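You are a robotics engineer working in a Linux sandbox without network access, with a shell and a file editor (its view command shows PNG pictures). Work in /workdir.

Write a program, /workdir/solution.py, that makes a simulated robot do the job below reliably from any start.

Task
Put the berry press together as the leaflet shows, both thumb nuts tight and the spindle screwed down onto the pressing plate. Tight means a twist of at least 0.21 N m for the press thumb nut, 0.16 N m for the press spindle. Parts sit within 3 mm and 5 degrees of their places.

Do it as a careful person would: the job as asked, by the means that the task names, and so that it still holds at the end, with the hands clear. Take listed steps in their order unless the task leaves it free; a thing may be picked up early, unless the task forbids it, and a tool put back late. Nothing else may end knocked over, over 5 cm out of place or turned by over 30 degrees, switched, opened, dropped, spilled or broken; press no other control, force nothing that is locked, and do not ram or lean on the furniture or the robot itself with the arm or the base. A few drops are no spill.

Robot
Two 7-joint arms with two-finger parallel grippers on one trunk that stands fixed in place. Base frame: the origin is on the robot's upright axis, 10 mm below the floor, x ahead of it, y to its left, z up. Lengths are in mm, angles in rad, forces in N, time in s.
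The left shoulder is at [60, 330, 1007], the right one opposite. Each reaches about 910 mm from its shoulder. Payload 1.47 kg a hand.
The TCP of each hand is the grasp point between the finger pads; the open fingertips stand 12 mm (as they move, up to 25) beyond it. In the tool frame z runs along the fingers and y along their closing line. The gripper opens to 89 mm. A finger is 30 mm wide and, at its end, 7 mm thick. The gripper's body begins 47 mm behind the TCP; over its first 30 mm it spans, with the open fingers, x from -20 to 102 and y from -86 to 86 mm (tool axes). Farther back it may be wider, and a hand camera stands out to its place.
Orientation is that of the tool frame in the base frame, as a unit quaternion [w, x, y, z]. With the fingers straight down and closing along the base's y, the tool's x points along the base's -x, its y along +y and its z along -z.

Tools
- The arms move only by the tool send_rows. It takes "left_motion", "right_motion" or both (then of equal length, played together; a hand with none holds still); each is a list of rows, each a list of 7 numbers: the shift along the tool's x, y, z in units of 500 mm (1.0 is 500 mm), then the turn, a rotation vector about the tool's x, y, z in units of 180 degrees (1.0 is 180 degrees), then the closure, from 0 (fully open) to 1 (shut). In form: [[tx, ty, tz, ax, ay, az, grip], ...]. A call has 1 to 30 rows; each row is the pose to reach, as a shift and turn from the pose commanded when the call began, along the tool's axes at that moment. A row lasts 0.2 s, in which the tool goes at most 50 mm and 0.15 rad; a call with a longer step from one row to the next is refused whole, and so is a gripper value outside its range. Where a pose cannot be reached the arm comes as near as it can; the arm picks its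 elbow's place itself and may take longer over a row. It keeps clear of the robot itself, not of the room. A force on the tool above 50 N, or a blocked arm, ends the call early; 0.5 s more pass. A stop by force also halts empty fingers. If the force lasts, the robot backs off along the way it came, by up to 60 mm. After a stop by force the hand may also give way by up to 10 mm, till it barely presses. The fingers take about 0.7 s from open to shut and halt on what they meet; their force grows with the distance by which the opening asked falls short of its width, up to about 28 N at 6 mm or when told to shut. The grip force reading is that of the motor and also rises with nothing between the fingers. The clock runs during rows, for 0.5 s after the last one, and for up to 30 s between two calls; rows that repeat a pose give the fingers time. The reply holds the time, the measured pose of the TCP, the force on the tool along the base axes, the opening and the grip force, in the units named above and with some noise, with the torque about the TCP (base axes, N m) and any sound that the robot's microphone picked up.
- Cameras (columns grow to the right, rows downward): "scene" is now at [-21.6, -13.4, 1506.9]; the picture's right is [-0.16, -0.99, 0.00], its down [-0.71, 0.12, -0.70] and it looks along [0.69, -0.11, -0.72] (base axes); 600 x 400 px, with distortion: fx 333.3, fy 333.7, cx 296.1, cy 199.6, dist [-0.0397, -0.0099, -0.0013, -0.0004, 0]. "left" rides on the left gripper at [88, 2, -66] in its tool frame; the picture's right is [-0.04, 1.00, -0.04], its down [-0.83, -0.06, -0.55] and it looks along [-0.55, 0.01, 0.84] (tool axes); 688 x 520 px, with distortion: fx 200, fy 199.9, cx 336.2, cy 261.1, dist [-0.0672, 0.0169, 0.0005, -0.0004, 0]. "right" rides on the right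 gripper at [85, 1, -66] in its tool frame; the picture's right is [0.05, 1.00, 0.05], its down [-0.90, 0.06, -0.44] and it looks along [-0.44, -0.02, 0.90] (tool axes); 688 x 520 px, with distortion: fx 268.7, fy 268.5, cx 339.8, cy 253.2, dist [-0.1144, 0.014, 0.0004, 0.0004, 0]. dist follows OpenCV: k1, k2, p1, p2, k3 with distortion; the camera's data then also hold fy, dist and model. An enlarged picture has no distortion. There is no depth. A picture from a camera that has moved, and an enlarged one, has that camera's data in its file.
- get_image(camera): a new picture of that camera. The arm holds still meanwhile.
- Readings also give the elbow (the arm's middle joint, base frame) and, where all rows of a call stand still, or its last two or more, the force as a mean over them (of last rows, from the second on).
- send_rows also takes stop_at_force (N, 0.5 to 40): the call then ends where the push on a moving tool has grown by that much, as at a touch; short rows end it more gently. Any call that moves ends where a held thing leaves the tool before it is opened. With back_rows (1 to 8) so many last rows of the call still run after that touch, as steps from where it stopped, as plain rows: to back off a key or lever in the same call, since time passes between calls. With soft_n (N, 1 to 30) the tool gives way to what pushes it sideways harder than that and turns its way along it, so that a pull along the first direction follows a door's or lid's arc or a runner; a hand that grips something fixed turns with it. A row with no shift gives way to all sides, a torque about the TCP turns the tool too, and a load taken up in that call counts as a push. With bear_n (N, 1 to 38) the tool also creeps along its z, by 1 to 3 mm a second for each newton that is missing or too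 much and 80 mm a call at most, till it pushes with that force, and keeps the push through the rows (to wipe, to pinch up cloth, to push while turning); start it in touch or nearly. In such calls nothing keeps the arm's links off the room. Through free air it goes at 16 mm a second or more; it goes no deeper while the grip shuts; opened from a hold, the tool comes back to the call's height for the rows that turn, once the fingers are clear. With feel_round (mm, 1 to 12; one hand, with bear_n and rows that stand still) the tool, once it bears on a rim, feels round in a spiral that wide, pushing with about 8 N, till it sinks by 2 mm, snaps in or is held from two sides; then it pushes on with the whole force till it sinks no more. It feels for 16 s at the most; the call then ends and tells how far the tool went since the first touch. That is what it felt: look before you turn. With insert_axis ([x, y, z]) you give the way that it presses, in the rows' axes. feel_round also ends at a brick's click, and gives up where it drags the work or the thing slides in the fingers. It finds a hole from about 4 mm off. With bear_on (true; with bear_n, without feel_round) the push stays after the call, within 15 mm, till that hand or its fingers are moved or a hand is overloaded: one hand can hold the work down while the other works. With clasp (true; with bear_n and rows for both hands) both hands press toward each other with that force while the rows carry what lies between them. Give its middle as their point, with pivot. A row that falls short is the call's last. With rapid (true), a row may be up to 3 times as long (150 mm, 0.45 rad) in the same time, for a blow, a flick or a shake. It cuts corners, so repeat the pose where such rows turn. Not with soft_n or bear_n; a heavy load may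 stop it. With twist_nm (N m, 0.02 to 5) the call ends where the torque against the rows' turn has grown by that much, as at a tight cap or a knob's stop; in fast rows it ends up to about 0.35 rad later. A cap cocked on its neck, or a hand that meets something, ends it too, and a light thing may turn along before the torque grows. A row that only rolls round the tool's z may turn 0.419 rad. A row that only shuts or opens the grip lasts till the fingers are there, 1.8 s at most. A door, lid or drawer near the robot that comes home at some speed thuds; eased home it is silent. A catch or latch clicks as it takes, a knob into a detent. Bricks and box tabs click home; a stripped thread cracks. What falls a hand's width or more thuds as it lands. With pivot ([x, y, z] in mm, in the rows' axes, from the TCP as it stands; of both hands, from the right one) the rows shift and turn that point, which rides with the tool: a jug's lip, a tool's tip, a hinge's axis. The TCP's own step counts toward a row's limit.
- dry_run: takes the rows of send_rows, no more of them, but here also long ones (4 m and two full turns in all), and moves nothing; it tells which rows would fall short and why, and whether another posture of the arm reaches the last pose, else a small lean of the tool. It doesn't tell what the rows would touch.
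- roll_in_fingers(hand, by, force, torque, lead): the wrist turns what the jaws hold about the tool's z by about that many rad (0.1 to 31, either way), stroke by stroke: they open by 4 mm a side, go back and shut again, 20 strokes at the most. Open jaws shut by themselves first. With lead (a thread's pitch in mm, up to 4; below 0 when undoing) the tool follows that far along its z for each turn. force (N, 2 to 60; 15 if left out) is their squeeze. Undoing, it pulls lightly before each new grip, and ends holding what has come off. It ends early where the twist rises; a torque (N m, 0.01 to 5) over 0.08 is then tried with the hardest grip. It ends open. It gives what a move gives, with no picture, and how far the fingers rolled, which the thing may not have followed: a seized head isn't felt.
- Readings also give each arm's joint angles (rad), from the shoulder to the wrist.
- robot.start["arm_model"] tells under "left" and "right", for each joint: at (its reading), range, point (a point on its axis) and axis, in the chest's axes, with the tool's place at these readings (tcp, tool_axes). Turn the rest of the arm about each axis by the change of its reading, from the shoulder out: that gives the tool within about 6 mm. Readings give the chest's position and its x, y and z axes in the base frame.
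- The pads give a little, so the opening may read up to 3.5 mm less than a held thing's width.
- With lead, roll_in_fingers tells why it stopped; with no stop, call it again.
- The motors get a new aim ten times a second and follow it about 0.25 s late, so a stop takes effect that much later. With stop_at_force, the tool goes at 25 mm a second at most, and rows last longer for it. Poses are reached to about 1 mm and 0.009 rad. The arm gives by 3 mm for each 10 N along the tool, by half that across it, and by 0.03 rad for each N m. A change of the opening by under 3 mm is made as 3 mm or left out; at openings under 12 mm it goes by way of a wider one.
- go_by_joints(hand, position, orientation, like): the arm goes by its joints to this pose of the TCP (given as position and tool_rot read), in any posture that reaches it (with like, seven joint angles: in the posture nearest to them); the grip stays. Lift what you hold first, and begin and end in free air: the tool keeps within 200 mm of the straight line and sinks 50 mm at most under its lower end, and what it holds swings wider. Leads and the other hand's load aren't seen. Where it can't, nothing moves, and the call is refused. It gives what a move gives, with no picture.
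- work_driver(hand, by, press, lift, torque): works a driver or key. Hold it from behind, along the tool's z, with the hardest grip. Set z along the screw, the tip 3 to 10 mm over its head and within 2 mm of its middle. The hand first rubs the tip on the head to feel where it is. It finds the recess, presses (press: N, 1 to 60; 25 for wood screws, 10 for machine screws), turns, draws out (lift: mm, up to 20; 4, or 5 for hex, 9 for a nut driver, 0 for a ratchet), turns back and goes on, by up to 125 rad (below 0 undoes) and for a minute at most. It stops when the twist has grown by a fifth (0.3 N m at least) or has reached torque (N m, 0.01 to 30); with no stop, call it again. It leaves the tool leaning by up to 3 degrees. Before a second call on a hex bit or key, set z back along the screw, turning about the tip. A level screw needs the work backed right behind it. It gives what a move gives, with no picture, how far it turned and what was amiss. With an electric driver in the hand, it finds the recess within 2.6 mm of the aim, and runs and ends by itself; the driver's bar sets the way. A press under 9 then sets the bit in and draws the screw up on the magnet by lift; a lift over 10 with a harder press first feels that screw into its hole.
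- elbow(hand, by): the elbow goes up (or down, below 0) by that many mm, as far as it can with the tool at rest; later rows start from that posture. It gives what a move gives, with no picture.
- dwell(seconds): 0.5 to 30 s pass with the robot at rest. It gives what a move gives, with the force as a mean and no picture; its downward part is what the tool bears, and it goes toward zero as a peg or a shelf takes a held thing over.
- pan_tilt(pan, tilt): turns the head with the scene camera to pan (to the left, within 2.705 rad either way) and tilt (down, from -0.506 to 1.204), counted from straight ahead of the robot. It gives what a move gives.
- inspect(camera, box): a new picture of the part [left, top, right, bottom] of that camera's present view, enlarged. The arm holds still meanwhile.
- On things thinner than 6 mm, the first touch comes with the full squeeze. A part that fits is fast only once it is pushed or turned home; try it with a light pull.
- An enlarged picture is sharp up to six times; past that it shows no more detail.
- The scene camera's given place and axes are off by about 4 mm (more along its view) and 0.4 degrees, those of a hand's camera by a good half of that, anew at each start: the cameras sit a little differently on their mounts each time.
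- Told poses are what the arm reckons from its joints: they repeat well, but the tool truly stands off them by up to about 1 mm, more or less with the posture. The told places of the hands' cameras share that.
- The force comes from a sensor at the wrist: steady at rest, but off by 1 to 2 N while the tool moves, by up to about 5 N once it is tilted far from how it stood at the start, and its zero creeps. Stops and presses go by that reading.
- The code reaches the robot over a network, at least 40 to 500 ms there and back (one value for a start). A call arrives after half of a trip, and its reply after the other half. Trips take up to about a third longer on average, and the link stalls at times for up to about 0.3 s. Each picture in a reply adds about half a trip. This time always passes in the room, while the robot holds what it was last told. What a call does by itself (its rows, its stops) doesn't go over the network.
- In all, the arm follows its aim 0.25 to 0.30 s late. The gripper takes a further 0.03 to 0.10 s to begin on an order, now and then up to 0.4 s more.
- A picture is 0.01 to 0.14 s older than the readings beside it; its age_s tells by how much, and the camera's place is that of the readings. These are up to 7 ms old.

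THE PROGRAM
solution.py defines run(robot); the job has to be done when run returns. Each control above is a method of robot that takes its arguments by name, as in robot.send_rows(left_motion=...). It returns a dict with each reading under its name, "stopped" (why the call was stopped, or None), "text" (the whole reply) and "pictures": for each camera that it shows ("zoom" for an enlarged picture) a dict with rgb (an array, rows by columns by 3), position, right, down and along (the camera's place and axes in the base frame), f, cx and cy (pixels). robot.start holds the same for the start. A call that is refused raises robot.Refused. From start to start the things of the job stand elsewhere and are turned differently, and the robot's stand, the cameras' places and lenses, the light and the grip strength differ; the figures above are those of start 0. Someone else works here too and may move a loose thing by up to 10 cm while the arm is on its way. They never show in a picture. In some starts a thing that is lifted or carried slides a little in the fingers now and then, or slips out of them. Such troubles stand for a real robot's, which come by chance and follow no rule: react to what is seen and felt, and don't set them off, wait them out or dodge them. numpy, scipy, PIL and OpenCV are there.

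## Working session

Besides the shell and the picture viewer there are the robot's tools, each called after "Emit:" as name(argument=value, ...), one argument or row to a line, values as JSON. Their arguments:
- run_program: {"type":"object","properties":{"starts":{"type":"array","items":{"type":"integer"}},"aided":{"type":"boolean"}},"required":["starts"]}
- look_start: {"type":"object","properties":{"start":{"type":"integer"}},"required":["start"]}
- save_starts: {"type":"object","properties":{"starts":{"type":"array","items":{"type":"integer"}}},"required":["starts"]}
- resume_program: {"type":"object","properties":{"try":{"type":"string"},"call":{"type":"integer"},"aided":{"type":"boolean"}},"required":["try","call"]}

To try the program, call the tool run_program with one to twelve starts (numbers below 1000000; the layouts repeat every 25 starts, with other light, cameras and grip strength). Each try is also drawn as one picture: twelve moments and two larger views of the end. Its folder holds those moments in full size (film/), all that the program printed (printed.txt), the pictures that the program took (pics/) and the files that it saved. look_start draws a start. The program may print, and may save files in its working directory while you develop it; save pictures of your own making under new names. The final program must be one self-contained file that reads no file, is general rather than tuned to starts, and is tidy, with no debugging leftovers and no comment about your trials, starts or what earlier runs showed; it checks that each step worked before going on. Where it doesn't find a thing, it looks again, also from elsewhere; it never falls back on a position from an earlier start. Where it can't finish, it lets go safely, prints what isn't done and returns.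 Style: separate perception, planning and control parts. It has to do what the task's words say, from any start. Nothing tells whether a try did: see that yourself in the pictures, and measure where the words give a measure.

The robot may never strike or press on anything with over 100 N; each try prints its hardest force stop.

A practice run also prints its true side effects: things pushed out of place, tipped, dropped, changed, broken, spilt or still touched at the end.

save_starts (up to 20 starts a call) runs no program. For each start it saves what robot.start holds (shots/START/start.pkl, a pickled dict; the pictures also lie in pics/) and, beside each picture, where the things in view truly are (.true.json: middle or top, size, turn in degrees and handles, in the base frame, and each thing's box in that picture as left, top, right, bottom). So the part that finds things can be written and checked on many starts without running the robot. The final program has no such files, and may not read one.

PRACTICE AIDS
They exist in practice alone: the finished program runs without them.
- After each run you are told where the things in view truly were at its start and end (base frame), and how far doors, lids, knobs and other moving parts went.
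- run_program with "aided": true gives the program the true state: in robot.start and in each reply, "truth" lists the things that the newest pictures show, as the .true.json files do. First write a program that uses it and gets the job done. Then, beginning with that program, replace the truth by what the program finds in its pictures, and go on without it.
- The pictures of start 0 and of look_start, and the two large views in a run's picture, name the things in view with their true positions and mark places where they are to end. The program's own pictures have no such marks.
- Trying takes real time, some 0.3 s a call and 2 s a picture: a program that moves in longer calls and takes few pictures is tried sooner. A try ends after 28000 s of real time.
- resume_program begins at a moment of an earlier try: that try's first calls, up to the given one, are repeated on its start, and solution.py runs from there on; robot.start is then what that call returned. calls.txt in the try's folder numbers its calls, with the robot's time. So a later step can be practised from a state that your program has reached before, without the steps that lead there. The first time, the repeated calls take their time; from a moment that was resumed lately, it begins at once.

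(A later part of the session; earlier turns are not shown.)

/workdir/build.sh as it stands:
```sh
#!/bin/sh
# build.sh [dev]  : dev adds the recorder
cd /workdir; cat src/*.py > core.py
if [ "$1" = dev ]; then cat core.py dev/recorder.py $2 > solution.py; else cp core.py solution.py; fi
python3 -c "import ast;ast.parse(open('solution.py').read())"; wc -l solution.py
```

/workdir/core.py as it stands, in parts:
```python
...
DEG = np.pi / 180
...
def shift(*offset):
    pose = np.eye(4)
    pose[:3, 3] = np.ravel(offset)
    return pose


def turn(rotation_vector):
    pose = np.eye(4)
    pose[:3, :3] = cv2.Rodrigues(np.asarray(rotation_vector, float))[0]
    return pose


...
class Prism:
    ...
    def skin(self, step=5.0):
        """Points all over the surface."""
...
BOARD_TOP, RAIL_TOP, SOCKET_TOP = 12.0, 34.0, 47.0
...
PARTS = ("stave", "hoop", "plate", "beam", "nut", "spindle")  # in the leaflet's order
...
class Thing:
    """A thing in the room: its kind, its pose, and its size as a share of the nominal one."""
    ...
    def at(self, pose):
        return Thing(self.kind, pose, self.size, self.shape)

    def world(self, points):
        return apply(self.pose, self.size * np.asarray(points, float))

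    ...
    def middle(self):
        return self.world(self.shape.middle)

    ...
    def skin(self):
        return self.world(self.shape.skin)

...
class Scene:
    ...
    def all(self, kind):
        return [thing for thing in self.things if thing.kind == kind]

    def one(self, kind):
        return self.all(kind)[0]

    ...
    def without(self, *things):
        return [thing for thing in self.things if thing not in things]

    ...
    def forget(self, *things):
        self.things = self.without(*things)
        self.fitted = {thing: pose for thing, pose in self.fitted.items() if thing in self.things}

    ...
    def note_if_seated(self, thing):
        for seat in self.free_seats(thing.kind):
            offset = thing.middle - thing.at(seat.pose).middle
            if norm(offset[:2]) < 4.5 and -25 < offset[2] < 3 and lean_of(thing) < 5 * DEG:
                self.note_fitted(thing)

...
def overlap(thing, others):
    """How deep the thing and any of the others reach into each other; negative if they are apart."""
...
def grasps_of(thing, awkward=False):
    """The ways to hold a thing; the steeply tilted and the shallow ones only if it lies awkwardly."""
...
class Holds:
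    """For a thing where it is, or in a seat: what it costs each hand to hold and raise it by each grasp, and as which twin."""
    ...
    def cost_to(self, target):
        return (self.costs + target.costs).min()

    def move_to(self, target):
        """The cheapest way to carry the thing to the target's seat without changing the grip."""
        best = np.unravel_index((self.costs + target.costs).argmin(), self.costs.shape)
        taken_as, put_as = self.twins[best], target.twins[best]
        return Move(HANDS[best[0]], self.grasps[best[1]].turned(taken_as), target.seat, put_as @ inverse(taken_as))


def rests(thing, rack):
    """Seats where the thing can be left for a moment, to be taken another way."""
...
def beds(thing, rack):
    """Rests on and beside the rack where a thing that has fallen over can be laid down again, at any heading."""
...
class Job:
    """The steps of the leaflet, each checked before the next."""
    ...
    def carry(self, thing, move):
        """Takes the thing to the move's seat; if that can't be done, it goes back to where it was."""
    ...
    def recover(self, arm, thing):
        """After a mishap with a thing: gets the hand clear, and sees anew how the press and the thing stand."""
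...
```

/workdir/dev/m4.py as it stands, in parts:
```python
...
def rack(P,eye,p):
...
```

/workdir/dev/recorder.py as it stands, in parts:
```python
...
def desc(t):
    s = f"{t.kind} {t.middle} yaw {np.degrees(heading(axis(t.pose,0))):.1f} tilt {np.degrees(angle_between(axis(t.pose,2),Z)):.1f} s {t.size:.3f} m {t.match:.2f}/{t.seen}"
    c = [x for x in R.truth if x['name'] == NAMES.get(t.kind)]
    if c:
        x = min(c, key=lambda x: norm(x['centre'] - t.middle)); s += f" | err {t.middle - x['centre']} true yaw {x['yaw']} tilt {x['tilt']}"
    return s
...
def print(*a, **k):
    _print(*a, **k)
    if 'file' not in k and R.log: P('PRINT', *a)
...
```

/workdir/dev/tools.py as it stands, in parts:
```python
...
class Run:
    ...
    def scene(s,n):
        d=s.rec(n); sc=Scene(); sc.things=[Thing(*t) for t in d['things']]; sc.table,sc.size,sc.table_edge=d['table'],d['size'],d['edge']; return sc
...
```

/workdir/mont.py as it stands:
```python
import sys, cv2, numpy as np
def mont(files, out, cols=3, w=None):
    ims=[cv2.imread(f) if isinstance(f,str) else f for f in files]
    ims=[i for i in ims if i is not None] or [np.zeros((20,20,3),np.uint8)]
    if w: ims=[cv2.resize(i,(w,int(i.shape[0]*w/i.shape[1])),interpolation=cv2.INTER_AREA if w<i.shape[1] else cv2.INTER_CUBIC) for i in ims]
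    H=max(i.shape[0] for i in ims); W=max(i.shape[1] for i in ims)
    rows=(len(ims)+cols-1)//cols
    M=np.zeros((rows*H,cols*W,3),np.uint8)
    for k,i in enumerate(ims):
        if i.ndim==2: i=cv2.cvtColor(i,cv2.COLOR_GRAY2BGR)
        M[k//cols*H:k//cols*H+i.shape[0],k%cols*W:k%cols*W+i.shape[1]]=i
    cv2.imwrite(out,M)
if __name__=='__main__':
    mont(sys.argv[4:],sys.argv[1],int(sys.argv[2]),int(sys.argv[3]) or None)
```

```bash
cd /workdir/dev && cat > t11.py <<'E'
from tools import *
import random
g=random.Random(1); res=collections.Counter(); T0=time.time()
scs=[]
for d in sorted(glob.glob('../runs/03[02]_*')):
    sc=Run(d[8:]).scene('end')
    for k in PARTS:
        for t in sc.all(k): sc.note_if_seated(t)
    sc.forget(*sc.all('spindle'))
    if len(sc.fitted)==13: scs.append(sc)
while time.time()-T0<300:
    sc=g.choice(scs); rack=sc.one('rack'); t=Thing('spindle',turn(g.uniform(0,6.3)*Z)@turn(76*DEG*Y),sc.size)
    p=np.array([g.uniform(-20,330),g.uniform(-300,330),0.]); p[2]=BOARD_TOP*(-25<p[0]<225 and -96<p[1]<153)
    t.pose=shift(rack.world(p)-np.r_[t.middle[:2],t.skin[:,2].min()])@t.pose
    if overlap(t,sc.things)>.5: continue
    gs=grasps_of(t,True); H=Holds(t,gs,sc.things,sc); c=H.costs.min(0)
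    res[int(t.middle[0]//50*50), 'old' if c[:-2].min()<1e9 else 'new' if c.min()<1e9 else 'none']+=1
for k in sorted(res): print(k,res[k])
E
python3 t11.py
```

```text
(450, 'old') 13
(500, 'new') 3
(500, 'none') 1
(500, 'old') 55
(550, 'new') 6
(550, 'none') 3
(550, 'old') 129
(600, 'new') 10
(600, 'none') 4
(600, 'old') 202
(650, 'new') 27
(650, 'none') 32
(650, 'old') 234
(700, 'new') 32
(700, 'none') 79
(700, 'old') 276
(750, 'new') 26
(750, 'none') 110
(750, 'old') 315
(800, 'new') 61
(800, 'none') 179
(800, 'old') 230
(850, 'new') 33
(850, 'none') 120
(850, 'old') 60
(900, 'new') 2
(900, 'none') 16
(900, 'old') 3
(950, 'none') 1
```

```bash
cd /workdir/dev && cat > x_faces.py <<'E'

def _assemble(self):
    sc = self.scene
    for rep in range(2):
        if not sc.all('spindle'): break
        t, rack = sc.one('spindle'), sc.one('rack'); gs = grasps_of(t, True)[-2:]; others = sc.without(t)
        src = Holds(t, gs, others, sc)
        stops = [Holds(t, gs, others, sc, r) for r in rests(t, rack) + beds(t, rack) if overlap(t.at(r.pose), sc.without(t, rack)) < -4]
        best = min(stops, key=src.cost_to); print('cost', round(src.cost_to(best), 1))
        if src.cost_to(best) > 1e6: break
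        m = src.move_to(best)
        try: self.carry(t, m); print('ok', desc(t), t.at(m.seat.pose).middle)
        except Mishap as e: print(e); self.recover(self.body.arms[m.hand], t)
Job.assemble = _assemble
E
cd ..; ./build.sh dev dev/x_faces.py
```

```text
2115 solution.py
```

Emit:
run_program(
  starts=[201,202,205],
  aided=true,
)

```text
start 201: the program ran to its end; ended at 230 s after 89 calls; force stops 0; side effects: none; picture: runs/033_start201/film.png
truly, at the start (base frame, mm): press pan middle [880.0, -122.0, 828.0], turned -89.0 degrees; basket stave middle [567.0, 205.0, 791.0], turned 92.0 degrees; basket stave middle [572.0, 126.0, 791.0], turned -85.0 degrees; basket stave middle [592.0, 221.0, 791.0], turned 93.0 degrees; basket stave middle [613.0, 129.0, 791.0], turned 93.0 degrees; basket stave middle [650.0, 210.0, 791.0], turned -87.0 degrees; basket stave middle [655.0, 131.0, 791.0], turned -87.0 degrees; basket stave middle [692.0, 212.0, 791.0], turned -87.0 degrees; basket stave middle [696.0, 134.0, 791.0], turned -87.0 degrees; basket hoop middle [756.0, -477.0, 754.0], turned -89.0 degrees; pressing plate middle [755.0, -322.0, 792.0], turned -89.0 degrees; press beam middle [639.0, -434.0, 766.0], turned -78.0 degrees; press thumb nut middle [632.0, 365.0, 741.0], turned -107.0 degrees; press thumb nut middle [626.0, 266.0, 752.0], turned -170.0 degrees; press spindle middle [766.0, 300.0, 754.0], turned 168.0 degrees
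truly, at the end (base frame, mm): press pan middle [587.0, -69.0, 828.0], turned -103.0 degrees; basket stave middle [567.0, 205.0, 791.0], turned 92.0 degrees; basket stave middle [572.0, 126.0, 791.0], turned -85.0 degrees; basket stave middle [592.0, 221.0, 791.0], turned 93.0 degrees; basket stave middle [613.0, 129.0, 791.0], turned 93.0 degrees; basket stave middle [650.0, 210.0, 791.0], turned -87.0 degrees; basket stave middle [655.0, 131.0, 791.0], turned -87.0 degrees; basket stave middle [692.0, 212.0, 791.0], turned -87.0 degrees; basket stave middle [696.0, 134.0, 791.0], turned -87.0 degrees; basket hoop middle [756.0, -477.0, 754.0], turned -89.0 degrees; pressing plate middle [755.0, -322.0, 792.0], turned -89.0 degrees; press beam middle [639.0, -434.0, 766.0], turned -78.0 degrees; press thumb nut middle [632.0, 365.0, 741.0], turned -107.0 degrees; press thumb nut middle [626.0, 266.0, 752.0], turned -170.0 degrees; press spindle middle [766.0, 300.0, 754.0], turned 168.0 degrees
cost inf
Not done: 8 x stave not in place, 1 x hoop not in place, 1 x plate not in place, 1 x beam not in place, 2 x nut not in place, 1 x spindle not in place
real 279s cpu 32s

start 202: the program ran to its end; ended at 340 s after 179 calls; force stops 0; side effects: none; picture: runs/033_start202/film.png
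truly, at the start (base frame, mm): press pan middle [776.0, -61.0, 843.0], turned -78.0 degrees; basket stave middle [560.0, 237.0, 805.0], turned 94.0 degrees; basket stave middle [548.0, 141.0, 805.0], turned 91.0 degrees; basket stave middle [603.0, 240.0, 805.0], turned 94.0 degrees; basket stave middle [609.0, 158.0, 805.0], turned 94.0 degrees; basket stave middle [646.0, 243.0, 805.0], turned -86.0 degrees; basket stave middle [652.0, 161.0, 805.0], turned -86.0 degrees; basket stave middle [690.0, 246.0, 805.0], turned -86.0 degrees; basket stave middle [695.0, 164.0, 805.0], turned -86.0 degrees; basket hoop middle [744.0, -444.0, 767.0], turned -86.0 degrees; pressing plate middle [736.0, -278.0, 807.0], turned -86.0 degrees; press beam middle [612.0, -357.0, 780.0], turned 94.0 degrees; press thumb nut middle [730.0, 348.0, 764.0], turned -8.0 degrees; press thumb nut middle [562.0, 368.0, 753.0], turned -73.0 degrees; press spindle middle [668.0, 395.0, 761.0], turned -62.0 degrees; hoop board middle [698.0, -374.0, 757.0], turned -86.0 degrees
truly, at the end (base frame, mm): press pan middle [587.0, -62.0, 843.0], turned -88.0 degrees; basket stave middle [560.0, 237.0, 805.0], turned 94.0 degrees; basket stave middle [548.0, 141.0, 805.0], turned 91.0 degrees; basket stave middle [603.0, 240.0, 805.0], turned 94.0 degrees; basket stave middle [609.0, 158.0, 805.0], turned 94.0 degrees; basket stave middle [646.0, 243.0, 805.0], turned -86.0 degrees; basket stave middle [652.0, 161.0, 805.0], turned -86.0 degrees; basket stave middle [690.0, 246.0, 805.0], turned -86.0 degrees; basket stave middle [695.0, 164.0, 805.0], turned -86.0 degrees; basket hoop middle [744.0, -444.0, 767.0], turned -86.0 degrees; pressing plate middle [736.0, -278.0, 807.0],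 turned -86.0 degrees; press beam middle [612.0, -357.0, 780.0], turned 94.0 degrees; press thumb nut middle [730.0, 348.0, 764.0], turned -8.0 degrees; press thumb nut middle [562.0, 368.0, 753.0], turned -73.0 degrees; press spindle middle [628.0, 411.0, 761.0], turned 174.0 degrees
cost 8.2
the spindle isn't where it should be
cost 8.1
the spindle isn't where it should be
Not done: 8 x stave not in place, 1 x hoop not in place, 1 x plate not in place, 1 x beam not in place, 2 x nut not in place, 1 x spindle not in place
real 422s cpu 47s

start 205: the program ran to its end; ended at 250 s after 107 calls; force stops 0; side effects: none; picture: runs/033_start205/film.png
truly, at the start (base frame, mm): press pan middle [756.0, -295.0, 836.0], turned -101.0 degrees; basket stave middle [603.0, 76.0, 799.0], turned 76.0 degrees; basket stave middle [584.0, -2.0, 799.0], turned 76.0 degrees; basket stave middle [645.0, 66.0, 799.0], turned 76.0 degrees; basket stave middle [625.0, -12.0, 799.0], turned -105.0 degrees; basket stave middle [686.0, 55.0, 799.0], turned -104.0 degrees; basket stave middle [667.0, -23.0, 799.0], turned -104.0 degrees; basket stave middle [727.0, 45.0, 799.0], turned -104.0 degrees; basket stave middle [708.0, -33.0, 799.0], turned -104.0 degrees; basket hoop middle [551.0, -628.0, 762.0], turned -108.0 degrees; pressing plate middle [630.0, -510.0, 801.0], turned -124.0 degrees; press beam middle [447.0, -528.0, 775.0], turned -125.0 degrees; press thumb nut middle [704.0, 207.0, 748.0], turned 149.0 degrees; press thumb nut middle [619.0, 232.0, 748.0], turned -48.0 degrees; press spindle middle [829.0, 182.0, 756.0], turned 15.0 degrees; hoop board middle [533.0, -547.0, 752.0], turned -108.0 degrees
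truly, at the end (base frame, mm): press pan middle [550.0, -180.0, 836.0], turned -122.0 degrees; basket stave middle [603.0, 76.0, 799.0], turned 76.0 degrees; basket stave middle [584.0, -2.0, 799.0], turned 76.0 degrees; basket stave middle [645.0, 66.0, 799.0], turned 76.0 degrees; basket stave middle [625.0, -12.0, 799.0], turned -105.0 degrees; basket stave middle [686.0, 55.0, 799.0], turned -104.0 degrees; basket stave middle [667.0, -23.0, 799.0], turned -104.0 degrees; basket stave middle [727.0, 45.0, 799.0], turned -104.0 degrees; basket stave middle [708.0, -33.0, 799.0], turned -104.0 degrees; basket hoop middle [551.0, -628.0, 762.0], turned -108.0 degrees; pressing plate middle [630.0, -510.0, 801.0], turned -124.0 degrees; press beam middle [447.0, -528.0, 775.0], turned -125.0 degrees; press thumb nut middle [704.0, 207.0, 748.0], turned 149.0 degrees; press thumb nut middle [619.0, 232.0, 748.0], turned -48.0 degrees; press spindle middle [829.0, 182.0, 756.0], turned 15.0 degrees; hoop board middle [533.0, -547.0, 752.0], turned -108.0 degrees
cost inf
Not done: 8 x stave not in place, 1 x hoop not in place, 1 x plate not in place, 1 x beam not in place, 2 x nut not in place, 1 x spindle not in place
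real 298s cpu 31s
```

```bash
cd /workdir; n=$(grep -n "PRINT cost" runs/033_start202/log.txt | head -1 | cut -d: -f1); sed -n "$n,\$p" runs/033_start202/log.txt | grep -E "PRINT|^ +spindle|stop_at_force': 4|left 2  " | cut -c1-190 | head -40
```

```text
[90 193s] PRINT cost 8.2
        spindle [668.3 394.3 760.8] yaw -177.1 tilt 75.7 s 0.966 m 0.69/328 | err [ 0.3 -0.7 -0.2] true yaw -62.0 tilt 76
[98 209s]     send_rows left 2  [658.6, 419.3, 803.0] F [0.3, 0.3, 0.1] gap 19.1 j567 [0.148, 1.185, 0.319]   
[101 214s]     send_rows left 4 {'stop_at_force': 4} [645.9, 435.1, 813.5] F [0.2, 0.1, -1.2] gap 19.1 j567 [-0.035, 0.745, -0.264]   
        spindle [640.6 408.6 771.7] yaw 139.8 tilt 76.2 s 0.966 m 0.65/288 | err [-0.4 -0.4 -0.3] true yaw -121.0 tilt 76
[107 219s]     send_rows left 3 {'stop_at_force': 4} [644.5, 434.6, 803.1] F [0.2, 0.0, -0.3] gap 19.1 j567 [-0.035, 0.7, -0.26]  stopped in row 3 (left hand): the force on the tool changed 
[108 220s]     send_rows left 2  [644.5, 434.6, 803.1] F [0.2, 0.1, 0.0] gap 37.7 j567 [-0.035, 0.7, -0.26]   
        spindle [639.3 410.1 753.2] yaw 136.5 tilt 75.3 s 0.966 m 0.25/347 | err [17.3  1.1 -7.8] true yaw -170.0 tilt 76
[112 222s] PRINT the spindle isn't where it should be
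[113 224s]     send_rows left 2  [641.7, 424.8, 844.1] F [0.1, -0.1, -0.2] gap 49.6 j567 [-0.061, 0.785, -0.243]   
[116 232s]     send_rows left 2  [399.2, 498.3, 1077.2] F [0.2, -0.3, -0.4] gap 49.6 j567 [0.284, 1.51, 1.251]   
[117 233s]     send_rows left 2  [399.1, 498.8, 1077.2] F [0.0, 0.1, -0.2] gap 88.7 j567 [0.284, 1.51, 1.25]   
        spindle [621.3 408.7 760.8] yaw 149.2 tilt 75.7 s 0.966 m 0.67/662 | err [-0.7 -0.3 -0.2] true yaw -170.0 tilt 76
[134 264s] PRINT cost 8.1
        spindle [621.8 408.2 760.9] yaw 149.0 tilt 75.8 s 0.966 m 0.68/370 | err [-0.2 -0.8 -0.1] true yaw -170.0 tilt 76
[143 282s]     send_rows left 2  [616.5, 434.0, 802.7] F [-0.1, 0.2, -0.1] gap 19.1 j567 [-0.134, 0.653, 0.093]   
[146 286s]     send_rows left 4 {'stop_at_force': 4} [645.8, 437.0, 813.4] F [0.1, 0.0, -1.1] gap 19.1 j567 [-0.14, 0.742, -0.192]   
        spindle [641.1 410.7 771.5] yaw 138.4 tilt 75.7 s 0.966 m 0.65/285 | err [ 0.1 -0.3 -0.5] true yaw 175.0 tilt 76
[151 290s]     send_rows left 4 {'stop_at_force': 4} [645.1, 436.5, 803.1] F [0.4, 0.1, -0.4] gap 19.1 j567 [-0.131, 0.717, -0.195]  stopped in row 4 (left hand): the force on the tool chang
[152 292s]     send_rows left 2  [645.1, 436.5, 803.1] F [0.2, -0.1, -0.1] gap 37.7 j567 [-0.131, 0.717, -0.195]   
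        spindle [639.9 409.4 761.6] yaw 139.2 tilt 76.2 s 0.966 m 0.28/357 | err [11.9 -1.6  0.6] true yaw 174.0 tilt 76
[156 293s] PRINT the spindle isn't where it should be
[157 295s]     send_rows left 2  [642.1, 426.0, 843.4] F [0.1, -0.1, -0.2] gap 49.6 j567 [-0.143, 0.803, -0.187]   
[160 303s]     send_rows left 2  [399.7, 500.8, 1076.7] F [0.2, 0.3, -0.4] gap 49.6 j567 [0.337, 1.539, 1.185]   
[161 304s]     send_rows left 2  [399.7, 500.9, 1076.5] F [0.1, 0.0, 0.2] gap 88.7 j567 [0.339, 1.539, 1.183]   
        spindle [627.  410.7 760.8] yaw 162.2 tilt 75.4 s 0.966 m 0.68/656 | err [-1.  -0.3 -0.2] true yaw 174.0 tilt 76
[178 335s] PRINT Not done: 8 x stave not in place, 1 x hoop not in place, 1 x plate not in place, 1 x beam not in place, 2 x nut not in place, 1 x spindle not in place
[179 335s] PRINT real 422s cpu 47s
```

```bash
cd /workdir; ./build.sh dev; cp -r src src_034
```

```text
2101 solution.py
```

Emit:
run_program(
  starts=[210,211,212,213,215,216,218,219,220,221,222,224],
)

```text
start 210: the program ran to its end; ended at 1205 s after 480 calls; force stops 0; side effects: none; picture: runs/034_start210/film.png
truly, at the start (base frame, mm): press pan middle [781.0, -39.0, 834.0], turned -72.0 degrees; basket stave middle [548.0, 250.0, 798.0], turned -94.0 degrees; basket stave middle [542.0, 166.0, 798.0], turned 86.0 degrees; basket stave middle [590.0, 247.0, 798.0], turned -94.0 degrees; basket stave middle [584.0, 169.0, 798.0], turned -92.0 degrees; basket stave middle [631.0, 244.0, 798.0], turned -94.0 degrees; basket stave middle [625.0, 166.0, 798.0], turned -94.0 degrees; basket stave middle [673.0, 241.0, 798.0], turned -94.0 degrees; basket stave middle [667.0, 162.0, 798.0], turned -94.0 degrees; basket hoop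 middle [736.0, -407.0, 761.0], turned -84.0 degrees; pressing plate middle [708.0, -268.0, 798.0], turned 106.0 degrees; press beam middle [589.0, -349.0, 770.0], turned 81.0 degrees; press thumb nut middle [537.0, 384.0, 748.0], turned -77.0 degrees; press thumb nut middle [520.0, 305.0, 750.0], turned -80.0 degrees; press spindle middle [689.0, 427.0, 756.0], turned -90.0 degrees; hoop board middle [690.0, -345.0, 751.0], turned -84.0 degrees
truly, at the end (base frame, mm): press pan middle [582.0, -56.0, 834.0], turned -84.0 degrees; basket stave middle [568.0, -6.0, 827.0], turned -152.0 degrees; basket stave middle [621.0, -104.0, 827.0], turned 28.0 degrees; basket stave middle [579.0, -108.0, 827.0], turned -17.0 degrees; basket stave middle [648.0, -71.0, 827.0], turned -107.0 degrees; basket stave middle [611.0, -2.0, 827.0], turned -17.0 degrees; basket stave middle [643.0, -28.0, 827.0], turned -62.0 degrees; basket stave middle [546.0, -81.0, 827.0], turned -62.0 degrees; basket stave middle [542.0, -39.0, 827.0], turned -107.0 degrees; basket hoop middle [596.0, -55.0, 867.0], turned -43.0 degrees; pressing plate middle [595.0, -54.0, 843.0], turned 134.0 degrees; press beam middle [595.0, -54.0, 909.0], turned 96.0 degrees; press thumb nut middle [585.0, 42.0, 922.0], turned 80.0 degrees; press thumb nut middle [605.0, -151.0, 922.0], turned 178.0 degrees; press spindle middle [595.0, -54.0, 934.0], turned 11.0 degrees
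The press is together, with the nuts and the spindle tight.
real 2040s cpu 69s

start 211: the program ran to its end; ended at 894 s after 354 calls; force stops 0; side effects: none; picture: runs/034_start211/film.png
truly, at the start (base frame, mm): press pan middle [809.0, -279.0, 837.0], turned -93.0 degrees; basket stave middle [575.0, 47.0, 799.0], turned 84.0 degrees; basket stave middle [566.0, -34.0, 799.0], turned 84.0 degrees; basket stave middle [618.0, 42.0, 799.0], turned 84.0 degrees; basket stave middle [609.0, -38.0, 799.0], turned 84.0 degrees; basket stave middle [660.0, 37.0, 799.0], turned -96.0 degrees; basket stave middle [651.0, -43.0, 799.0], turned -96.0 degrees; basket stave middle [703.0, 32.0, 799.0], turned -96.0 degrees; basket stave middle [694.0, -48.0, 799.0], turned -96.0 degrees; basket hoop middle [634.0, -641.0, 761.0], turned -96.0 degrees; pressing plate middle [656.0, -471.0, 800.0], turned -96.0 degrees; press beam middle [493.0, -557.0, 770.0], turned -122.0 degrees; press thumb nut middle [658.0, 88.0, 759.0], turned -177.0 degrees; press thumb nut middle [571.0, 179.0, 748.0], turned -149.0 degrees; press spindle middle [642.0, 230.0, 756.0], turned -83.0 degrees; stave board middle [668.0, 22.0, 763.0], turned -96.0 degrees
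truly, at the end (base frame, mm): press pan middle [570.0, -229.0, 837.0], turned -104.0 degrees; basket stave middle [575.0, -176.0, 829.0], turned 8.0 degrees; basket stave middle [629.0, -267.0, 829.0], turned 53.0 degrees; basket stave middle [733.0, -129.0, 745.0], turned -92.0 degrees; basket stave middle [617.0, -187.0, 829.0], turned -37.0 degrees; basket stave middle [537.0, -198.0, 829.0], turned -127.0 degrees; basket stave middle [591.0, -289.0, 829.0], turned -172.0 degrees; basket stave middle [527.0, -240.0, 829.0], turned -82.0 degrees; basket stave middle [548.0, -278.0, 829.0], turned 143.0 degrees; basket hoop middle [634.0, -641.0, 761.0], turned -96.0 degrees; pressing plate middle [656.0, -471.0, 800.0], turned -96.0 degrees; press beam middle [493.0, -557.0, 770.0], turned -122.0 degrees; press thumb nut middle [658.0, 88.0, 759.0], turned -177.0 degrees; press thumb nut middle [571.0, 179.0, 748.0], turned -149.0 degrees; press spindle middle [642.0, 230.0, 756.0], turned -83.0 degrees; hoop board middle [598.0, -562.0, 751.0], turned -96.0 degrees
the stave slipped out of the right hand; looking again
Stopping: no hand can bring the stave to its place
Not done: 1 x stave not in place, 1 x hoop not in place, 1 x plate not in place, 1 x beam not in place, 2 x nut not in place, 1 x spindle not in place
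real 1447s cpu 389s

start 212: the program ran to its end; ended at 1276 s after 512 calls; force stops 0; side effects: none; picture: runs/034_start212/film.png
truly, at the start (base frame, mm): press pan middle [773.0, -272.0, 832.0], turned -95.0 degrees; basket stave middle [588.0, 69.0, 795.0], turned 82.0 degrees; basket stave middle [578.0, -24.0, 795.0], turned 84.0 degrees; basket stave middle [629.0, 64.0, 795.0], turned 84.0 degrees; basket stave middle [621.0, -14.0, 795.0], turned 84.0 degrees; basket stave middle [671.0, 60.0, 795.0], turned -96.0 degrees; basket stave middle [663.0, -19.0, 795.0], turned -96.0 degrees; basket stave middle [713.0, 56.0, 795.0], turned -96.0 degrees; basket stave middle [705.0, -23.0, 795.0], turned -96.0 degrees; basket hoop middle [653.0, -633.0, 759.0], turned -96.0 degrees; pressing plate middle [675.0, -467.0, 797.0], turned -128.0 degrees; press beam middle [519.0, -557.0, 771.0], turned 73.0 degrees; press thumb nut middle [686.0, 145.0, 756.0], turned -99.0 degrees; press thumb nut middle [748.0, 175.0, 745.0], turned 111.0 degrees; press spindle middle [650.0, 216.0, 753.0], turned 146.0 degrees; hoop board middle [619.0, -553.0, 749.0], turned -96.0 degrees
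truly, at the end (base frame, mm): press pan middle [573.0, -199.0, 832.0], turned -110.0 degrees; basket stave middle [627.0, -242.0, 824.0], turned 47.0 degrees; basket stave middle [530.0, -206.0, 824.0], turned 92.0 degrees; basket stave middle [641.0, -201.0, 824.0], turned 92.0 degrees; basket stave middle [623.0, -163.0, 824.0], turned -43.0 degrees; basket stave middle [544.0, -166.0, 824.0], turned -133.0 degrees; basket stave middle [588.0, -260.0, 824.0], turned -178.0 degrees; basket stave middle [584.0, -148.0, 824.0], turned 2.0 degrees; basket stave middle [548.0, -245.0, 824.0], turned 137.0 degrees; basket hoop middle [586.0, -204.0, 865.0], turned -60.0 degrees; pressing plate middle [587.0, -204.0, 841.0], turned -103.0 degrees; press beam middle [586.0, -203.0, 907.0], turned -110.0 degrees; press thumb nut middle [551.0, -296.0, 920.0], turned 76.0 degrees; press thumb nut middle [619.0, -112.0, 920.0], turned 160.0 degrees; press spindle middle [586.0, -203.0, 933.0], turned 78.0 degrees; hoop board middle [619.0, -553.0, 749.0], turned -96.0 degrees
the spindle is stuck; looking again
The press is together, with the nuts and the spindle tight.
real 2188s cpu 75s

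start 213: the program ran to its end; ended at 1334 s after 502 calls; force stops 0; side effects: none; picture: runs/034_start213/film.png
truly, at the start (base frame, mm): press pan middle [869.0, -31.0, 825.0], turned -63.0 degrees; basket stave middle [542.0, 236.0, 789.0], turned 94.0 degrees; basket stave middle [545.0, 168.0, 789.0], turned 93.0 degrees; basket stave middle [584.0, 249.0, 789.0], turned 93.0 degrees; basket stave middle [587.0, 170.0, 789.0], turned 93.0 degrees; basket stave middle [625.0, 251.0, 789.0], turned -87.0 degrees; basket stave middle [629.0, 172.0, 789.0], turned -87.0 degrees; basket stave middle [667.0, 253.0, 789.0], turned -87.0 degrees; basket stave middle [671.0, 174.0, 789.0], turned -87.0 degrees; basket hoop middle [746.0, -408.0, 753.0], turned -84.0 degrees; pressing plate middle [732.0, -257.0, 791.0], turned -84.0 degrees; press beam middle [628.0, -365.0, 766.0], turned 85.0 degrees; press thumb nut middle [698.0, 441.0, 738.0], turned -21.0 degrees; press thumb nut middle [576.0, 326.0, 749.0], turned -126.0 degrees; press spindle middle [676.0, 317.0, 757.0], turned -110.0 degrees; stave board middle [635.0, 238.0, 753.0], turned -87.0 degrees
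truly, at the end (base frame, mm): press pan middle [588.0, -68.0, 825.0], turned -86.0 degrees; basket stave middle [576.0, -18.0, 817.0], turned 27.0 degrees; basket stave middle [626.0, -117.0, 817.0], turned 27.0 degrees; basket stave middle [548.0, -50.0, 817.0], turned 72.0 degrees; basket stave middle [654.0, -85.0, 817.0], turned 72.0 degrees; basket stave middle [619.0, -15.0, 817.0], turned -18.0 degrees; basket stave middle [551.0, -93.0, 817.0], turned -63.0 degrees; basket stave middle [651.0, -43.0, 817.0], turned -63.0 degrees; basket stave middle [584.0, -121.0, 817.0], turned -18.0 degrees; basket hoop middle [601.0, -68.0, 858.0], turned 11.0 degrees; pressing plate middle [602.0, -68.0, 834.0], turned -68.0 degrees; press beam middle [601.0, -68.0, 900.0], turned 94.0 degrees; press thumb nut middle [594.0, 30.0, 913.0], turned 147.0 degrees; press thumb nut middle [608.0, -165.0, 913.0], turned -43.0 degrees; press spindle middle [601.0, -68.0, 926.0], turned 91.0 degrees
the spindle slipped out of the left hand; looking again
The press is together, with the nuts and the spindle tight.
real 2246s cpu 86s

start 215: the program ran to its end; ended at 1625 s after 635 calls; force stops 0; side effects: none; picture: runs/034_start215/film.png
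truly, at the start (base frame, mm): press pan middle [771.0, -259.0, 834.0], turned -101.0 degrees; basket stave middle [577.0, 86.0, 797.0], turned 82.0 degrees; basket stave middle [566.0, 7.0, 797.0], turned 82.0 degrees; basket stave middle [617.0, 63.0, 797.0], turned 82.0 degrees; basket stave middle [590.0, 2.0, 797.0], turned 87.0 degrees; basket stave middle [661.0, 74.0, 797.0], turned -98.0 degrees; basket stave middle [649.0, -4.0, 797.0], turned -98.0 degrees; basket stave middle [702.0, 68.0, 797.0], turned -98.0 degrees; basket stave middle [691.0, -10.0, 797.0], turned -98.0 degrees; basket hoop middle [592.0, -593.0, 761.0], turned -98.0 degrees; pressing plate middle [616.0, -447.0, 799.0], turned -98.0 degrees; press beam middle [480.0, -503.0, 773.0], turned 78.0 degrees; press thumb nut middle [578.0, 188.0, 758.0], turned -7.0 degrees; press thumb nut middle [657.0, 217.0, 747.0], turned 56.0 degrees; press spindle middle [775.0, 208.0, 755.0], turned -90.0 degrees; hoop board middle [561.0, -523.0, 751.0], turned -98.0 degrees
truly, at the end (base frame, mm): press pan middle [567.0, -184.0, 834.0], turned -110.0 degrees; basket stave middle [581.0, -244.0, 826.0], turned 2.0 degrees; basket stave middle [635.0, -187.0, 826.0], turned -88.0 degrees; basket stave middle [617.0, -148.0, 826.0], turned -43.0 degrees; basket stave middle [523.0, -190.0, 826.0], turned 92.0 degrees; basket stave middle [538.0, -150.0, 826.0], turned -133.0 degrees; basket stave middle [620.0, -227.0, 826.0], turned -133.0 degrees; basket stave middle [577.0, -132.0, 826.0], turned 2.0 degrees; basket stave middle [541.0, -229.0, 826.0], turned 137.0 degrees; basket hoop middle [579.0, -188.0, 867.0], turned -63.0 degrees; pressing plate middle [579.0, -188.0, 844.0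], turned -63.0 degrees; press beam middle [579.0, -188.0, 910.0], turned -110.0 degrees; press thumb nut middle [545.0, -280.0, 923.0], turned -173.0 degrees; press thumb nut middle [613.0, -96.0, 923.0], turned -26.0 degrees; press spindle middle [579.0, -188.0, 935.0], turned -18.0 degrees; hoop board middle [561.0, -523.0, 751.0], turned -98.0 degrees
the nut slipped out of the right hand; looking again
The press is together, with the nuts and the spindle tight.
real 2705s cpu 142s

start 216: the program ran to its end; ended at 1591 s after 712 calls; force stops 0; side effects: none; picture: runs/034_start216/film.png
truly, at the start (base frame, mm): press pan middle [799.0, -95.0, 844.0], turned -98.0 degrees; basket stave middle [583.0, 199.0, 805.0], turned 95.0 degrees; basket stave middle [591.0, 116.0, 805.0], turned 95.0 degrees; basket stave middle [627.0, 203.0, 805.0], turned 95.0 degrees; basket stave middle [635.0, 120.0, 805.0], turned 95.0 degrees; basket stave middle [671.0, 207.0, 805.0], turned -85.0 degrees; basket stave middle [679.0, 124.0, 805.0], turned -85.0 degrees; basket stave middle [715.0, 212.0, 805.0], turned -85.0 degrees; basket stave middle [723.0, 129.0, 805.0], turned -85.0 degrees; basket hoop middle [773.0, -456.0, 767.0], turned -81.0 degrees; pressing plate middle [752.0, -309.0, 807.0], turned -81.0 degrees; press beam middle [657.0, -405.0, 780.0], turned 96.0 degrees; press thumb nut middle [575.0, 294.0, 764.0], turned -85.0 degrees; press thumb nut middle [759.0, 360.0, 753.0], turned -147.0 degrees; press spindle middle [586.0, 371.0, 761.0], turned -29.0 degrees; stave board middle [682.0, 194.0, 768.0], turned -85.0 degrees
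truly, at the end (base frame, mm): press pan middle [618.0, -94.0, 844.0], turned -90.0 degrees; basket stave middle [609.0, -40.0, 836.0], turned -158.0 degrees; basket stave middle [655.0, -148.0, 836.0], turned -157.0 degrees; basket stave middle [577.0, -72.0, 836.0], turned 68.0 degrees; basket stave middle [686.0, -117.0, 836.0], turned 68.0 degrees; basket stave middle [577.0, -117.0, 836.0], turned -67.0 degrees; basket stave middle [655.0, -40.0, 836.0], turned -22.0 degrees; basket stave middle [686.0, -71.0, 836.0], turned -67.0 degrees; basket stave middle [609.0, -149.0, 836.0], turned -22.0 degrees; basket hoop middle [632.0, -94.0, 879.0], turned 167.0 degrees; pressing plate middle [633.0, -93.0, 854.0], turned -58.0 degrees; press beam middle [632.0, -94.0, 923.0], turned -90.0 degrees; press thumb nut middle [632.0, -197.0, 937.0], turned -173.0 degrees; press thumb nut middle [632.0, 9.0, 937.0], turned 27.0 degrees; press spindle middle [632.0, -94.0, 950.0], turned 98.0 degrees
the stave slipped out of the right hand; looking again
the right arm was stopped: stopped in row 4 (right hand): the force on the tool changed by as much as was asked; the commanded pose now lies on the row's line, as far along as the tool got; looking again
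the nut isn't where it should be; looking again
the nut slipped out of the left hand; looking again
The press is together, with the nuts and the spindle tight.
real 2580s cpu 176s

start 218: the program ran to its end; ended at 1414 s after 516 calls; force stops 0; side effects: none; picture: runs/034_start218/film.png
truly, at the start (base frame, mm): press pan middle [858.0, -177.0, 835.0], turned -96.0 degrees; basket stave middle [592.0, 134.0, 798.0], turned 86.0 degrees; basket stave middle [590.0, 76.0, 798.0], turned 87.0 degrees; basket stave middle [637.0, 166.0, 798.0], turned 88.0 degrees; basket stave middle [632.0, 74.0, 798.0], turned 87.0 degrees; basket stave middle [678.0, 150.0, 798.0], turned -93.0 degrees; basket stave middle [673.0, 71.0, 798.0], turned -93.0 degrees; basket stave middle [720.0, 148.0, 798.0], turned -93.0 degrees; basket stave middle [715.0, 69.0, 798.0], turned -93.0 degrees; basket hoop middle [693.0, -546.0, 760.0], turned -93.0 degrees; pressing plate middle [706.0, -374.0, 799.0], turned -93.0 degrees; press beam middle [543.0, -445.0, 772.0], turned -93.0 degrees; press thumb nut middle [647.0, 296.0, 748.0], turned -45.0 degrees; press thumb nut middle [727.0, 282.0, 748.0], turned 117.0 degrees; press spindle middle [784.0, 199.0, 766.0], turned 98.0 degrees; stave board middle [686.0, 136.0, 762.0], turned -93.0 degrees
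truly, at the end (base frame, mm): press pan middle [603.0, -119.0, 835.0], turned -104.0 degrees; basket stave middle [660.0, -155.0, 827.0], turned 54.0 degrees; basket stave middle [624.0, -178.0, 827.0], turned 9.0 degrees; basket stave middle [560.0, -130.0, 827.0], turned 99.0 degrees; basket stave middle [671.0, -113.0, 827.0], turned 99.0 degrees; basket stave middle [606.0, -67.0, 827.0], turned 9.0 degrees; basket stave middle [570.0, -89.0, 827.0], turned 54.0 degrees; basket stave middle [648.0, -77.0, 827.0], turned -36.0 degrees; basket stave middle [582.0, -167.0, 827.0], turned -36.0 degrees; basket hoop middle [615.0, -122.0, 868.0], turned -16.0 degrees; pressing plate middle [616.0, -122.0, 844.0], turned -61.0 degrees; press beam middle [616.0, -122.0, 910.0], turned 76.0 degrees; press thumb nut middle [638.0, -27.0, 923.0], turned -141.0 degrees; press thumb nut middle [592.0, -217.0, 923.0], turned -25.0 degrees; press spindle middle [616.0, -122.0, 936.0], turned 1.0 degrees; hoop board middle [652.0, -468.0, 751.0], turned -93.0 degrees
the plate isn't where it should be; looking again
The press is together, with the nuts and the spindle tight.
real 2333s cpu 78s

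start 219: the program ran to its end; ended at 1310 s after 489 calls; force stops 0; side effects: none; picture: runs/034_start219/film.png
truly, at the start (base frame, mm): press pan middle [801.0, 1.0, 826.0], turned -84.0 degrees; basket stave middle [541.0, 249.0, 789.0], turned 101.0 degrees; basket stave middle [532.0, 184.0, 789.0], turned 99.0 degrees; basket stave middle [560.0, 270.0, 789.0], turned -80.0 degrees; basket stave middle [573.0, 191.0, 789.0], turned 99.0 degrees; basket stave middle [602.0, 276.0, 789.0], turned -81.0 degrees; basket stave middle [615.0, 198.0, 789.0], turned -81.0 degrees; basket stave middle [644.0, 283.0, 789.0], turned -81.0 degrees; basket stave middle [657.0, 205.0, 789.0], turned -81.0 degrees; basket hoop middle [756.0, -383.0, 752.0], turned -78.0 degrees; pressing plate middle [724.0, -215.0, 790.0], turned -78.0 degrees; press beam middle [630.0, -344.0, 764.0], turned 101.0 degrees; press thumb nut middle [523.0, 366.0, 750.0], turned -74.0 degrees; press thumb nut middle [552.0, 329.0, 750.0], turned 131.0 degrees; press spindle middle [629.0, 446.0, 746.0], turned 134.0 degrees; stave board middle [614.0, 264.0, 753.0], turned -81.0 degrees
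truly, at the end (base frame, mm): press pan middle [580.0, -47.0, 826.0], turned -75.0 degrees; basket stave middle [648.0, -51.0, 818.0], turned 82.0 degrees; basket stave middle [559.0, 1.0, 818.0], turned 37.0 degrees; basket stave middle [626.0, -88.0, 818.0], turned -143.0 degrees; basket stave middle [585.0, -99.0, 818.0], turned 172.0 degrees; basket stave middle [537.0, -36.0, 818.0], turned -98.0 degrees; basket stave middle [637.0, -10.0, 818.0], turned -53.0 degrees; basket stave middle [600.0, 12.0, 818.0], turned -8.0 degrees; basket stave middle [548.0, -77.0, 818.0], turned -53.0 degrees; basket hoop middle [593.0, -43.0, 859.0], turned -64.0 degrees; pressing plate middle [593.0, -43.0, 835.0], turned -64.0 degrees; press beam middle [593.0, -44.0, 902.0], turned -76.0 degrees; press thumb nut middle [617.0, -139.0, 915.0], turned -86.0 degrees; press thumb nut middle [567.0, 52.0, 915.0], turned 106.0 degrees; press spindle middle [593.0, -44.0, 927.0], turned 38.0 degrees
The press is together, with the nuts and the spindle tight.
real 2186s cpu 71s

start 220: the program ran to its end; ended at 1474 s after 510 calls; force stops 0; side effects: none; picture: runs/034_start220/film.png
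truly, at the start (base frame, mm): press pan middle [851.0, -35.0, 836.0], turned -85.0 degrees; basket stave middle [525.0, 266.0, 796.0], turned 95.0 degrees; basket stave middle [532.0, 182.0, 796.0], turned 95.0 degrees; basket stave middle [569.0, 270.0, 796.0], turned 95.0 degrees; basket stave middle [577.0, 186.0, 796.0], turned 95.0 degrees; basket stave middle [614.0, 274.0, 796.0], turned -85.0 degrees; basket stave middle [622.0, 190.0, 796.0], turned -85.0 degrees; basket stave middle [659.0, 278.0, 796.0], turned -85.0 degrees; basket stave middle [666.0, 194.0, 796.0], turned -85.0 degrees; basket hoop middle [746.0, -398.0, 756.0], turned -85.0 degrees; pressing plate middle [736.0, -242.0, 797.0], turned -85.0 degrees; press beam middle [603.0, -328.0, 769.0], turned -84.0 degrees; press thumb nut middle [721.0, 422.0, 742.0], turned 66.0 degrees; press thumb nut middle [619.0, 397.0, 745.0], turned -117.0 degrees; press spindle middle [796.0, 397.0, 751.0], turned -109.0 degrees
truly, at the end (base frame, mm): press pan middle [580.0, -58.0, 836.0], turned -81.0 degrees; basket stave middle [608.0, 2.0, 827.0], turned 167.0 degrees; basket stave middle [625.0, -106.0, 827.0], turned -149.0 degrees; basket stave middle [536.0, -42.0, 827.0], turned 77.0 degrees; basket stave middle [652.0, -70.0, 827.0], turned 77.0 degrees; basket stave middle [562.0, -5.0, 827.0], turned 32.0 degrees; basket stave middle [580.0, -114.0, 827.0], turned -13.0 degrees; basket stave middle [645.0, -25.0, 827.0], turned -58.0 degrees; basket stave middle [543.0, -87.0, 827.0], turned -59.0 degrees; basket hoop middle [594.0, -55.0, 870.0], turned -77.0 degrees; pressing plate middle [594.0, -56.0, 845.0], turned -65.0 degrees; press beam middle [595.0, -57.0, 916.0],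 turned 99.0 degrees; press thumb nut middle [577.0, 47.0, 930.0], turned 58.0 degrees; press thumb nut middle [611.0, -159.0, 930.0], turned 84.0 degrees; press spindle middle [595.0, -57.0, 943.0], turned -11.0 degrees
The press is together, with the nuts and the spindle tight.
real 2318s cpu 84s

start 221: the program ran to its end; ended at 1208 s after 500 calls; force stops 0; side effects: none; picture: runs/034_start221/film.png
truly, at the start (base frame, mm): press pan middle [787.0, -372.0, 844.0], turned -102.0 degrees; basket stave middle [563.0, -25.0, 807.0], turned -100.0 degrees; basket stave middle [564.0, -116.0, 807.0], turned 84.0 degrees; basket stave middle [588.0, -24.0, 807.0], turned 83.0 degrees; basket stave middle [590.0, -113.0, 807.0], turned 79.0 degrees; basket stave middle [647.0, -41.0, 807.0], turned -101.0 degrees; basket stave middle [632.0, -121.0, 807.0], turned -101.0 degrees; basket stave middle [689.0, -50.0, 807.0], turned -101.0 degrees; basket stave middle [674.0, -129.0, 807.0], turned -101.0 degrees; basket hoop middle [569.0, -734.0, 769.0], turned -101.0 degrees; pressing plate middle [585.0, -591.0, 808.0], turned -141.0 degrees; press beam middle [457.0, -611.0, 782.0], turned -107.0 degrees; press thumb nut middle [678.0, 102.0, 755.0], turned 148.0 degrees; press thumb nut middle [558.0, 101.0, 755.0], turned 106.0 degrees; press spindle middle [770.0, 55.0, 768.0], turned -97.0 degrees; hoop board middle [539.0, -651.0, 759.0], turned -101.0 degrees
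truly, at the end (base frame, mm): press pan middle [531.0, -297.0, 844.0], turned -108.0 degrees; basket stave middle [507.0, -344.0, 836.0], turned 139.0 degrees; basket stave middle [601.0, -296.0, 836.0], turned -85.0 degrees; basket stave middle [500.0, -264.0, 836.0], turned 50.0 degrees; basket stave middle [487.0, -305.0, 836.0], turned 95.0 degrees; basket stave middle [588.0, -337.0, 836.0], turned -130.0 degrees; basket stave middle [580.0, -257.0, 836.0], turned 140.0 degrees; basket stave middle [539.0, -244.0, 836.0], turned -175.0 degrees; basket stave middle [549.0, -357.0, 836.0], turned -176.0 degrees; basket hoop middle [544.0, -300.0, 877.0], turned -152.0 degrees; pressing plate middle [545.0, -301.0, 853.0], turned -114.0 degrees; press beam middle [544.0, -302.0, 921.0], turned 72.0 degrees; press thumb nut middle [513.0, -396.0, 934.0], turned -94.0 degrees; press thumb nut middle [574.0, -206.0, 934.0], turned 169.0 degrees; press spindle middle [544.0, -302.0, 947.0], turned 151.0 degrees; hoop board middle [539.0, -651.0, 759.0], turned -101.0 degrees
The press is together, with the nuts and the spindle tight.
real 2109s cpu 78s

start 222: the program ran to its end; ended at 1196 s after 462 calls; force stops 0; side effects: none; picture: runs/034_start222/film.png
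truly, at the start (base frame, mm): press pan middle [771.0, -108.0, 843.0], turned -94.0 degrees; basket stave middle [579.0, 203.0, 805.0], turned 90.0 degrees; basket stave middle [578.0, 121.0, 805.0], turned 89.0 degrees; basket stave middle [622.0, 203.0, 805.0], turned 90.0 degrees; basket stave middle [622.0, 120.0, 805.0], turned 90.0 degrees; basket stave middle [666.0, 203.0, 805.0], turned -90.0 degrees; basket stave middle [666.0, 120.0, 805.0], turned -90.0 degrees; basket stave middle [709.0, 203.0, 805.0], turned -90.0 degrees; basket stave middle [709.0, 120.0, 805.0], turned -90.0 degrees; basket hoop middle [714.0, -492.0, 766.0], turned -90.0 degrees; pressing plate middle [738.0, -332.0, 805.0], turned 170.0 degrees; press beam middle [588.0, -405.0, 774.0], turned -130.0 degrees; press thumb nut middle [600.0, 331.0, 753.0], turned -14.0 degrees; press thumb nut middle [753.0, 344.0, 753.0], turned -20.0 degrees; press spindle middle [676.0, 341.0, 761.0], turned -19.0 degrees
truly, at the end (base frame, mm): press pan middle [593.0, -83.0, 843.0], turned -100.0 degrees; basket stave middle [593.0, -29.0, 835.0], turned -168.0 degrees; basket stave middle [619.0, -142.0, 835.0], turned 13.0 degrees; basket stave middle [557.0, -54.0, 835.0], turned 58.0 degrees; basket stave middle [655.0, -116.0, 835.0], turned 58.0 degrees; basket stave middle [638.0, -36.0, 835.0], turned -32.0 degrees; basket stave middle [550.0, -98.0, 835.0], turned -77.0 degrees; basket stave middle [576.0, -134.0, 835.0], turned -32.0 degrees; basket stave middle [662.0, -73.0, 835.0], turned -77.0 degrees; basket hoop middle [607.0, -86.0, 877.0], turned -22.0 degrees; pressing plate middle [607.0, -85.0, 853.0], turned -167.0 degrees; press beam middle [607.0, -85.0,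 921.0], turned -100.0 degrees; press thumb nut middle [589.0, -185.0, 935.0], turned -124.0 degrees; press thumb nut middle [624.0, 15.0, 935.0], turned 135.0 degrees; press spindle middle [607.0, -85.0, 948.0], turned 23.0 degrees; hoop board middle [674.0, -417.0, 756.0], turned -90.0 degrees
The press is together, with the nuts and the spindle tight.
real 2108s cpu 86s

start 224: the program ran to its end; ended at 1114 s after 466 calls; force stops 0; side effects: none; picture: runs/034_start224/film.png
truly, at the start (base frame, mm): press pan middle [724.0, -398.0, 841.0], turned -97.0 degrees; basket stave middle [567.0, -28.0, 804.0], turned 76.0 degrees; basket stave middle [565.0, -112.0, 804.0], turned 77.0 degrees; basket stave middle [610.0, -28.0, 804.0], turned 77.0 degrees; basket stave middle [606.0, -122.0, 804.0], turned 77.0 degrees; basket stave middle [666.0, -53.0, 804.0], turned -103.0 degrees; basket stave middle [648.0, -131.0, 804.0], turned -103.0 degrees; basket stave middle [707.0, -62.0, 804.0], turned -103.0 degrees; basket stave middle [689.0, -140.0, 804.0], turned -103.0 degrees; basket hoop middle [573.0, -736.0, 766.0], turned -97.0 degrees; pressing plate middle [595.0, -579.0, 805.0], turned -97.0 degrees; press beam middle [451.0, -659.0, 778.0], turned 85.0 degrees; press thumb nut middle [802.0, 53.0, 753.0], turned 153.0 degrees; press thumb nut middle [599.0, 110.0, 753.0], turned 158.0 degrees; press spindle middle [736.0, 16.0, 772.0], turned -49.0 degrees; hoop board middle [543.0, -662.0, 756.0], turned -97.0 degrees
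truly, at the end (base frame, mm): press pan middle [538.0, -297.0, 841.0], turned -120.0 degrees; basket stave middle [542.0, -359.0, 833.0], turned -7.0 degrees; basket stave middle [605.0, -310.0, 833.0], turned -97.0 degrees; basket stave middle [493.0, -296.0, 833.0], turned 83.0 degrees; basket stave middle [505.0, -338.0, 833.0], turned -52.0 degrees; basket stave middle [556.0, -247.0, 833.0], turned 173.0 degrees; basket stave middle [584.0, -348.0, 833.0], turned -142.0 degrees; basket stave middle [515.0, -259.0, 833.0], turned -142.0 degrees; basket stave middle [594.0, -269.0, 833.0], turned 128.0 degrees; basket hoop middle [550.0, -304.0, 874.0], turned 18.0 degrees; pressing plate middle [550.0, -304.0, 851.0], turned -70.0 degrees; press beam middle [549.0, -304.0, 917.0], turned -120.0 degrees; press thumb nut middle [598.0, -218.0, 930.0], turned 66.0 degrees; press thumb nut middle [501.0, -390.0, 930.0], turned 21.0 degrees; press spindle middle [549.0, -304.0, 943.0], turned -55.0 degrees; hoop board middle [543.0, -662.0, 756.0], turned -97.0 degrees
The press is together, with the nuts and the spindle tight.
real 1960s cpu 82s
```

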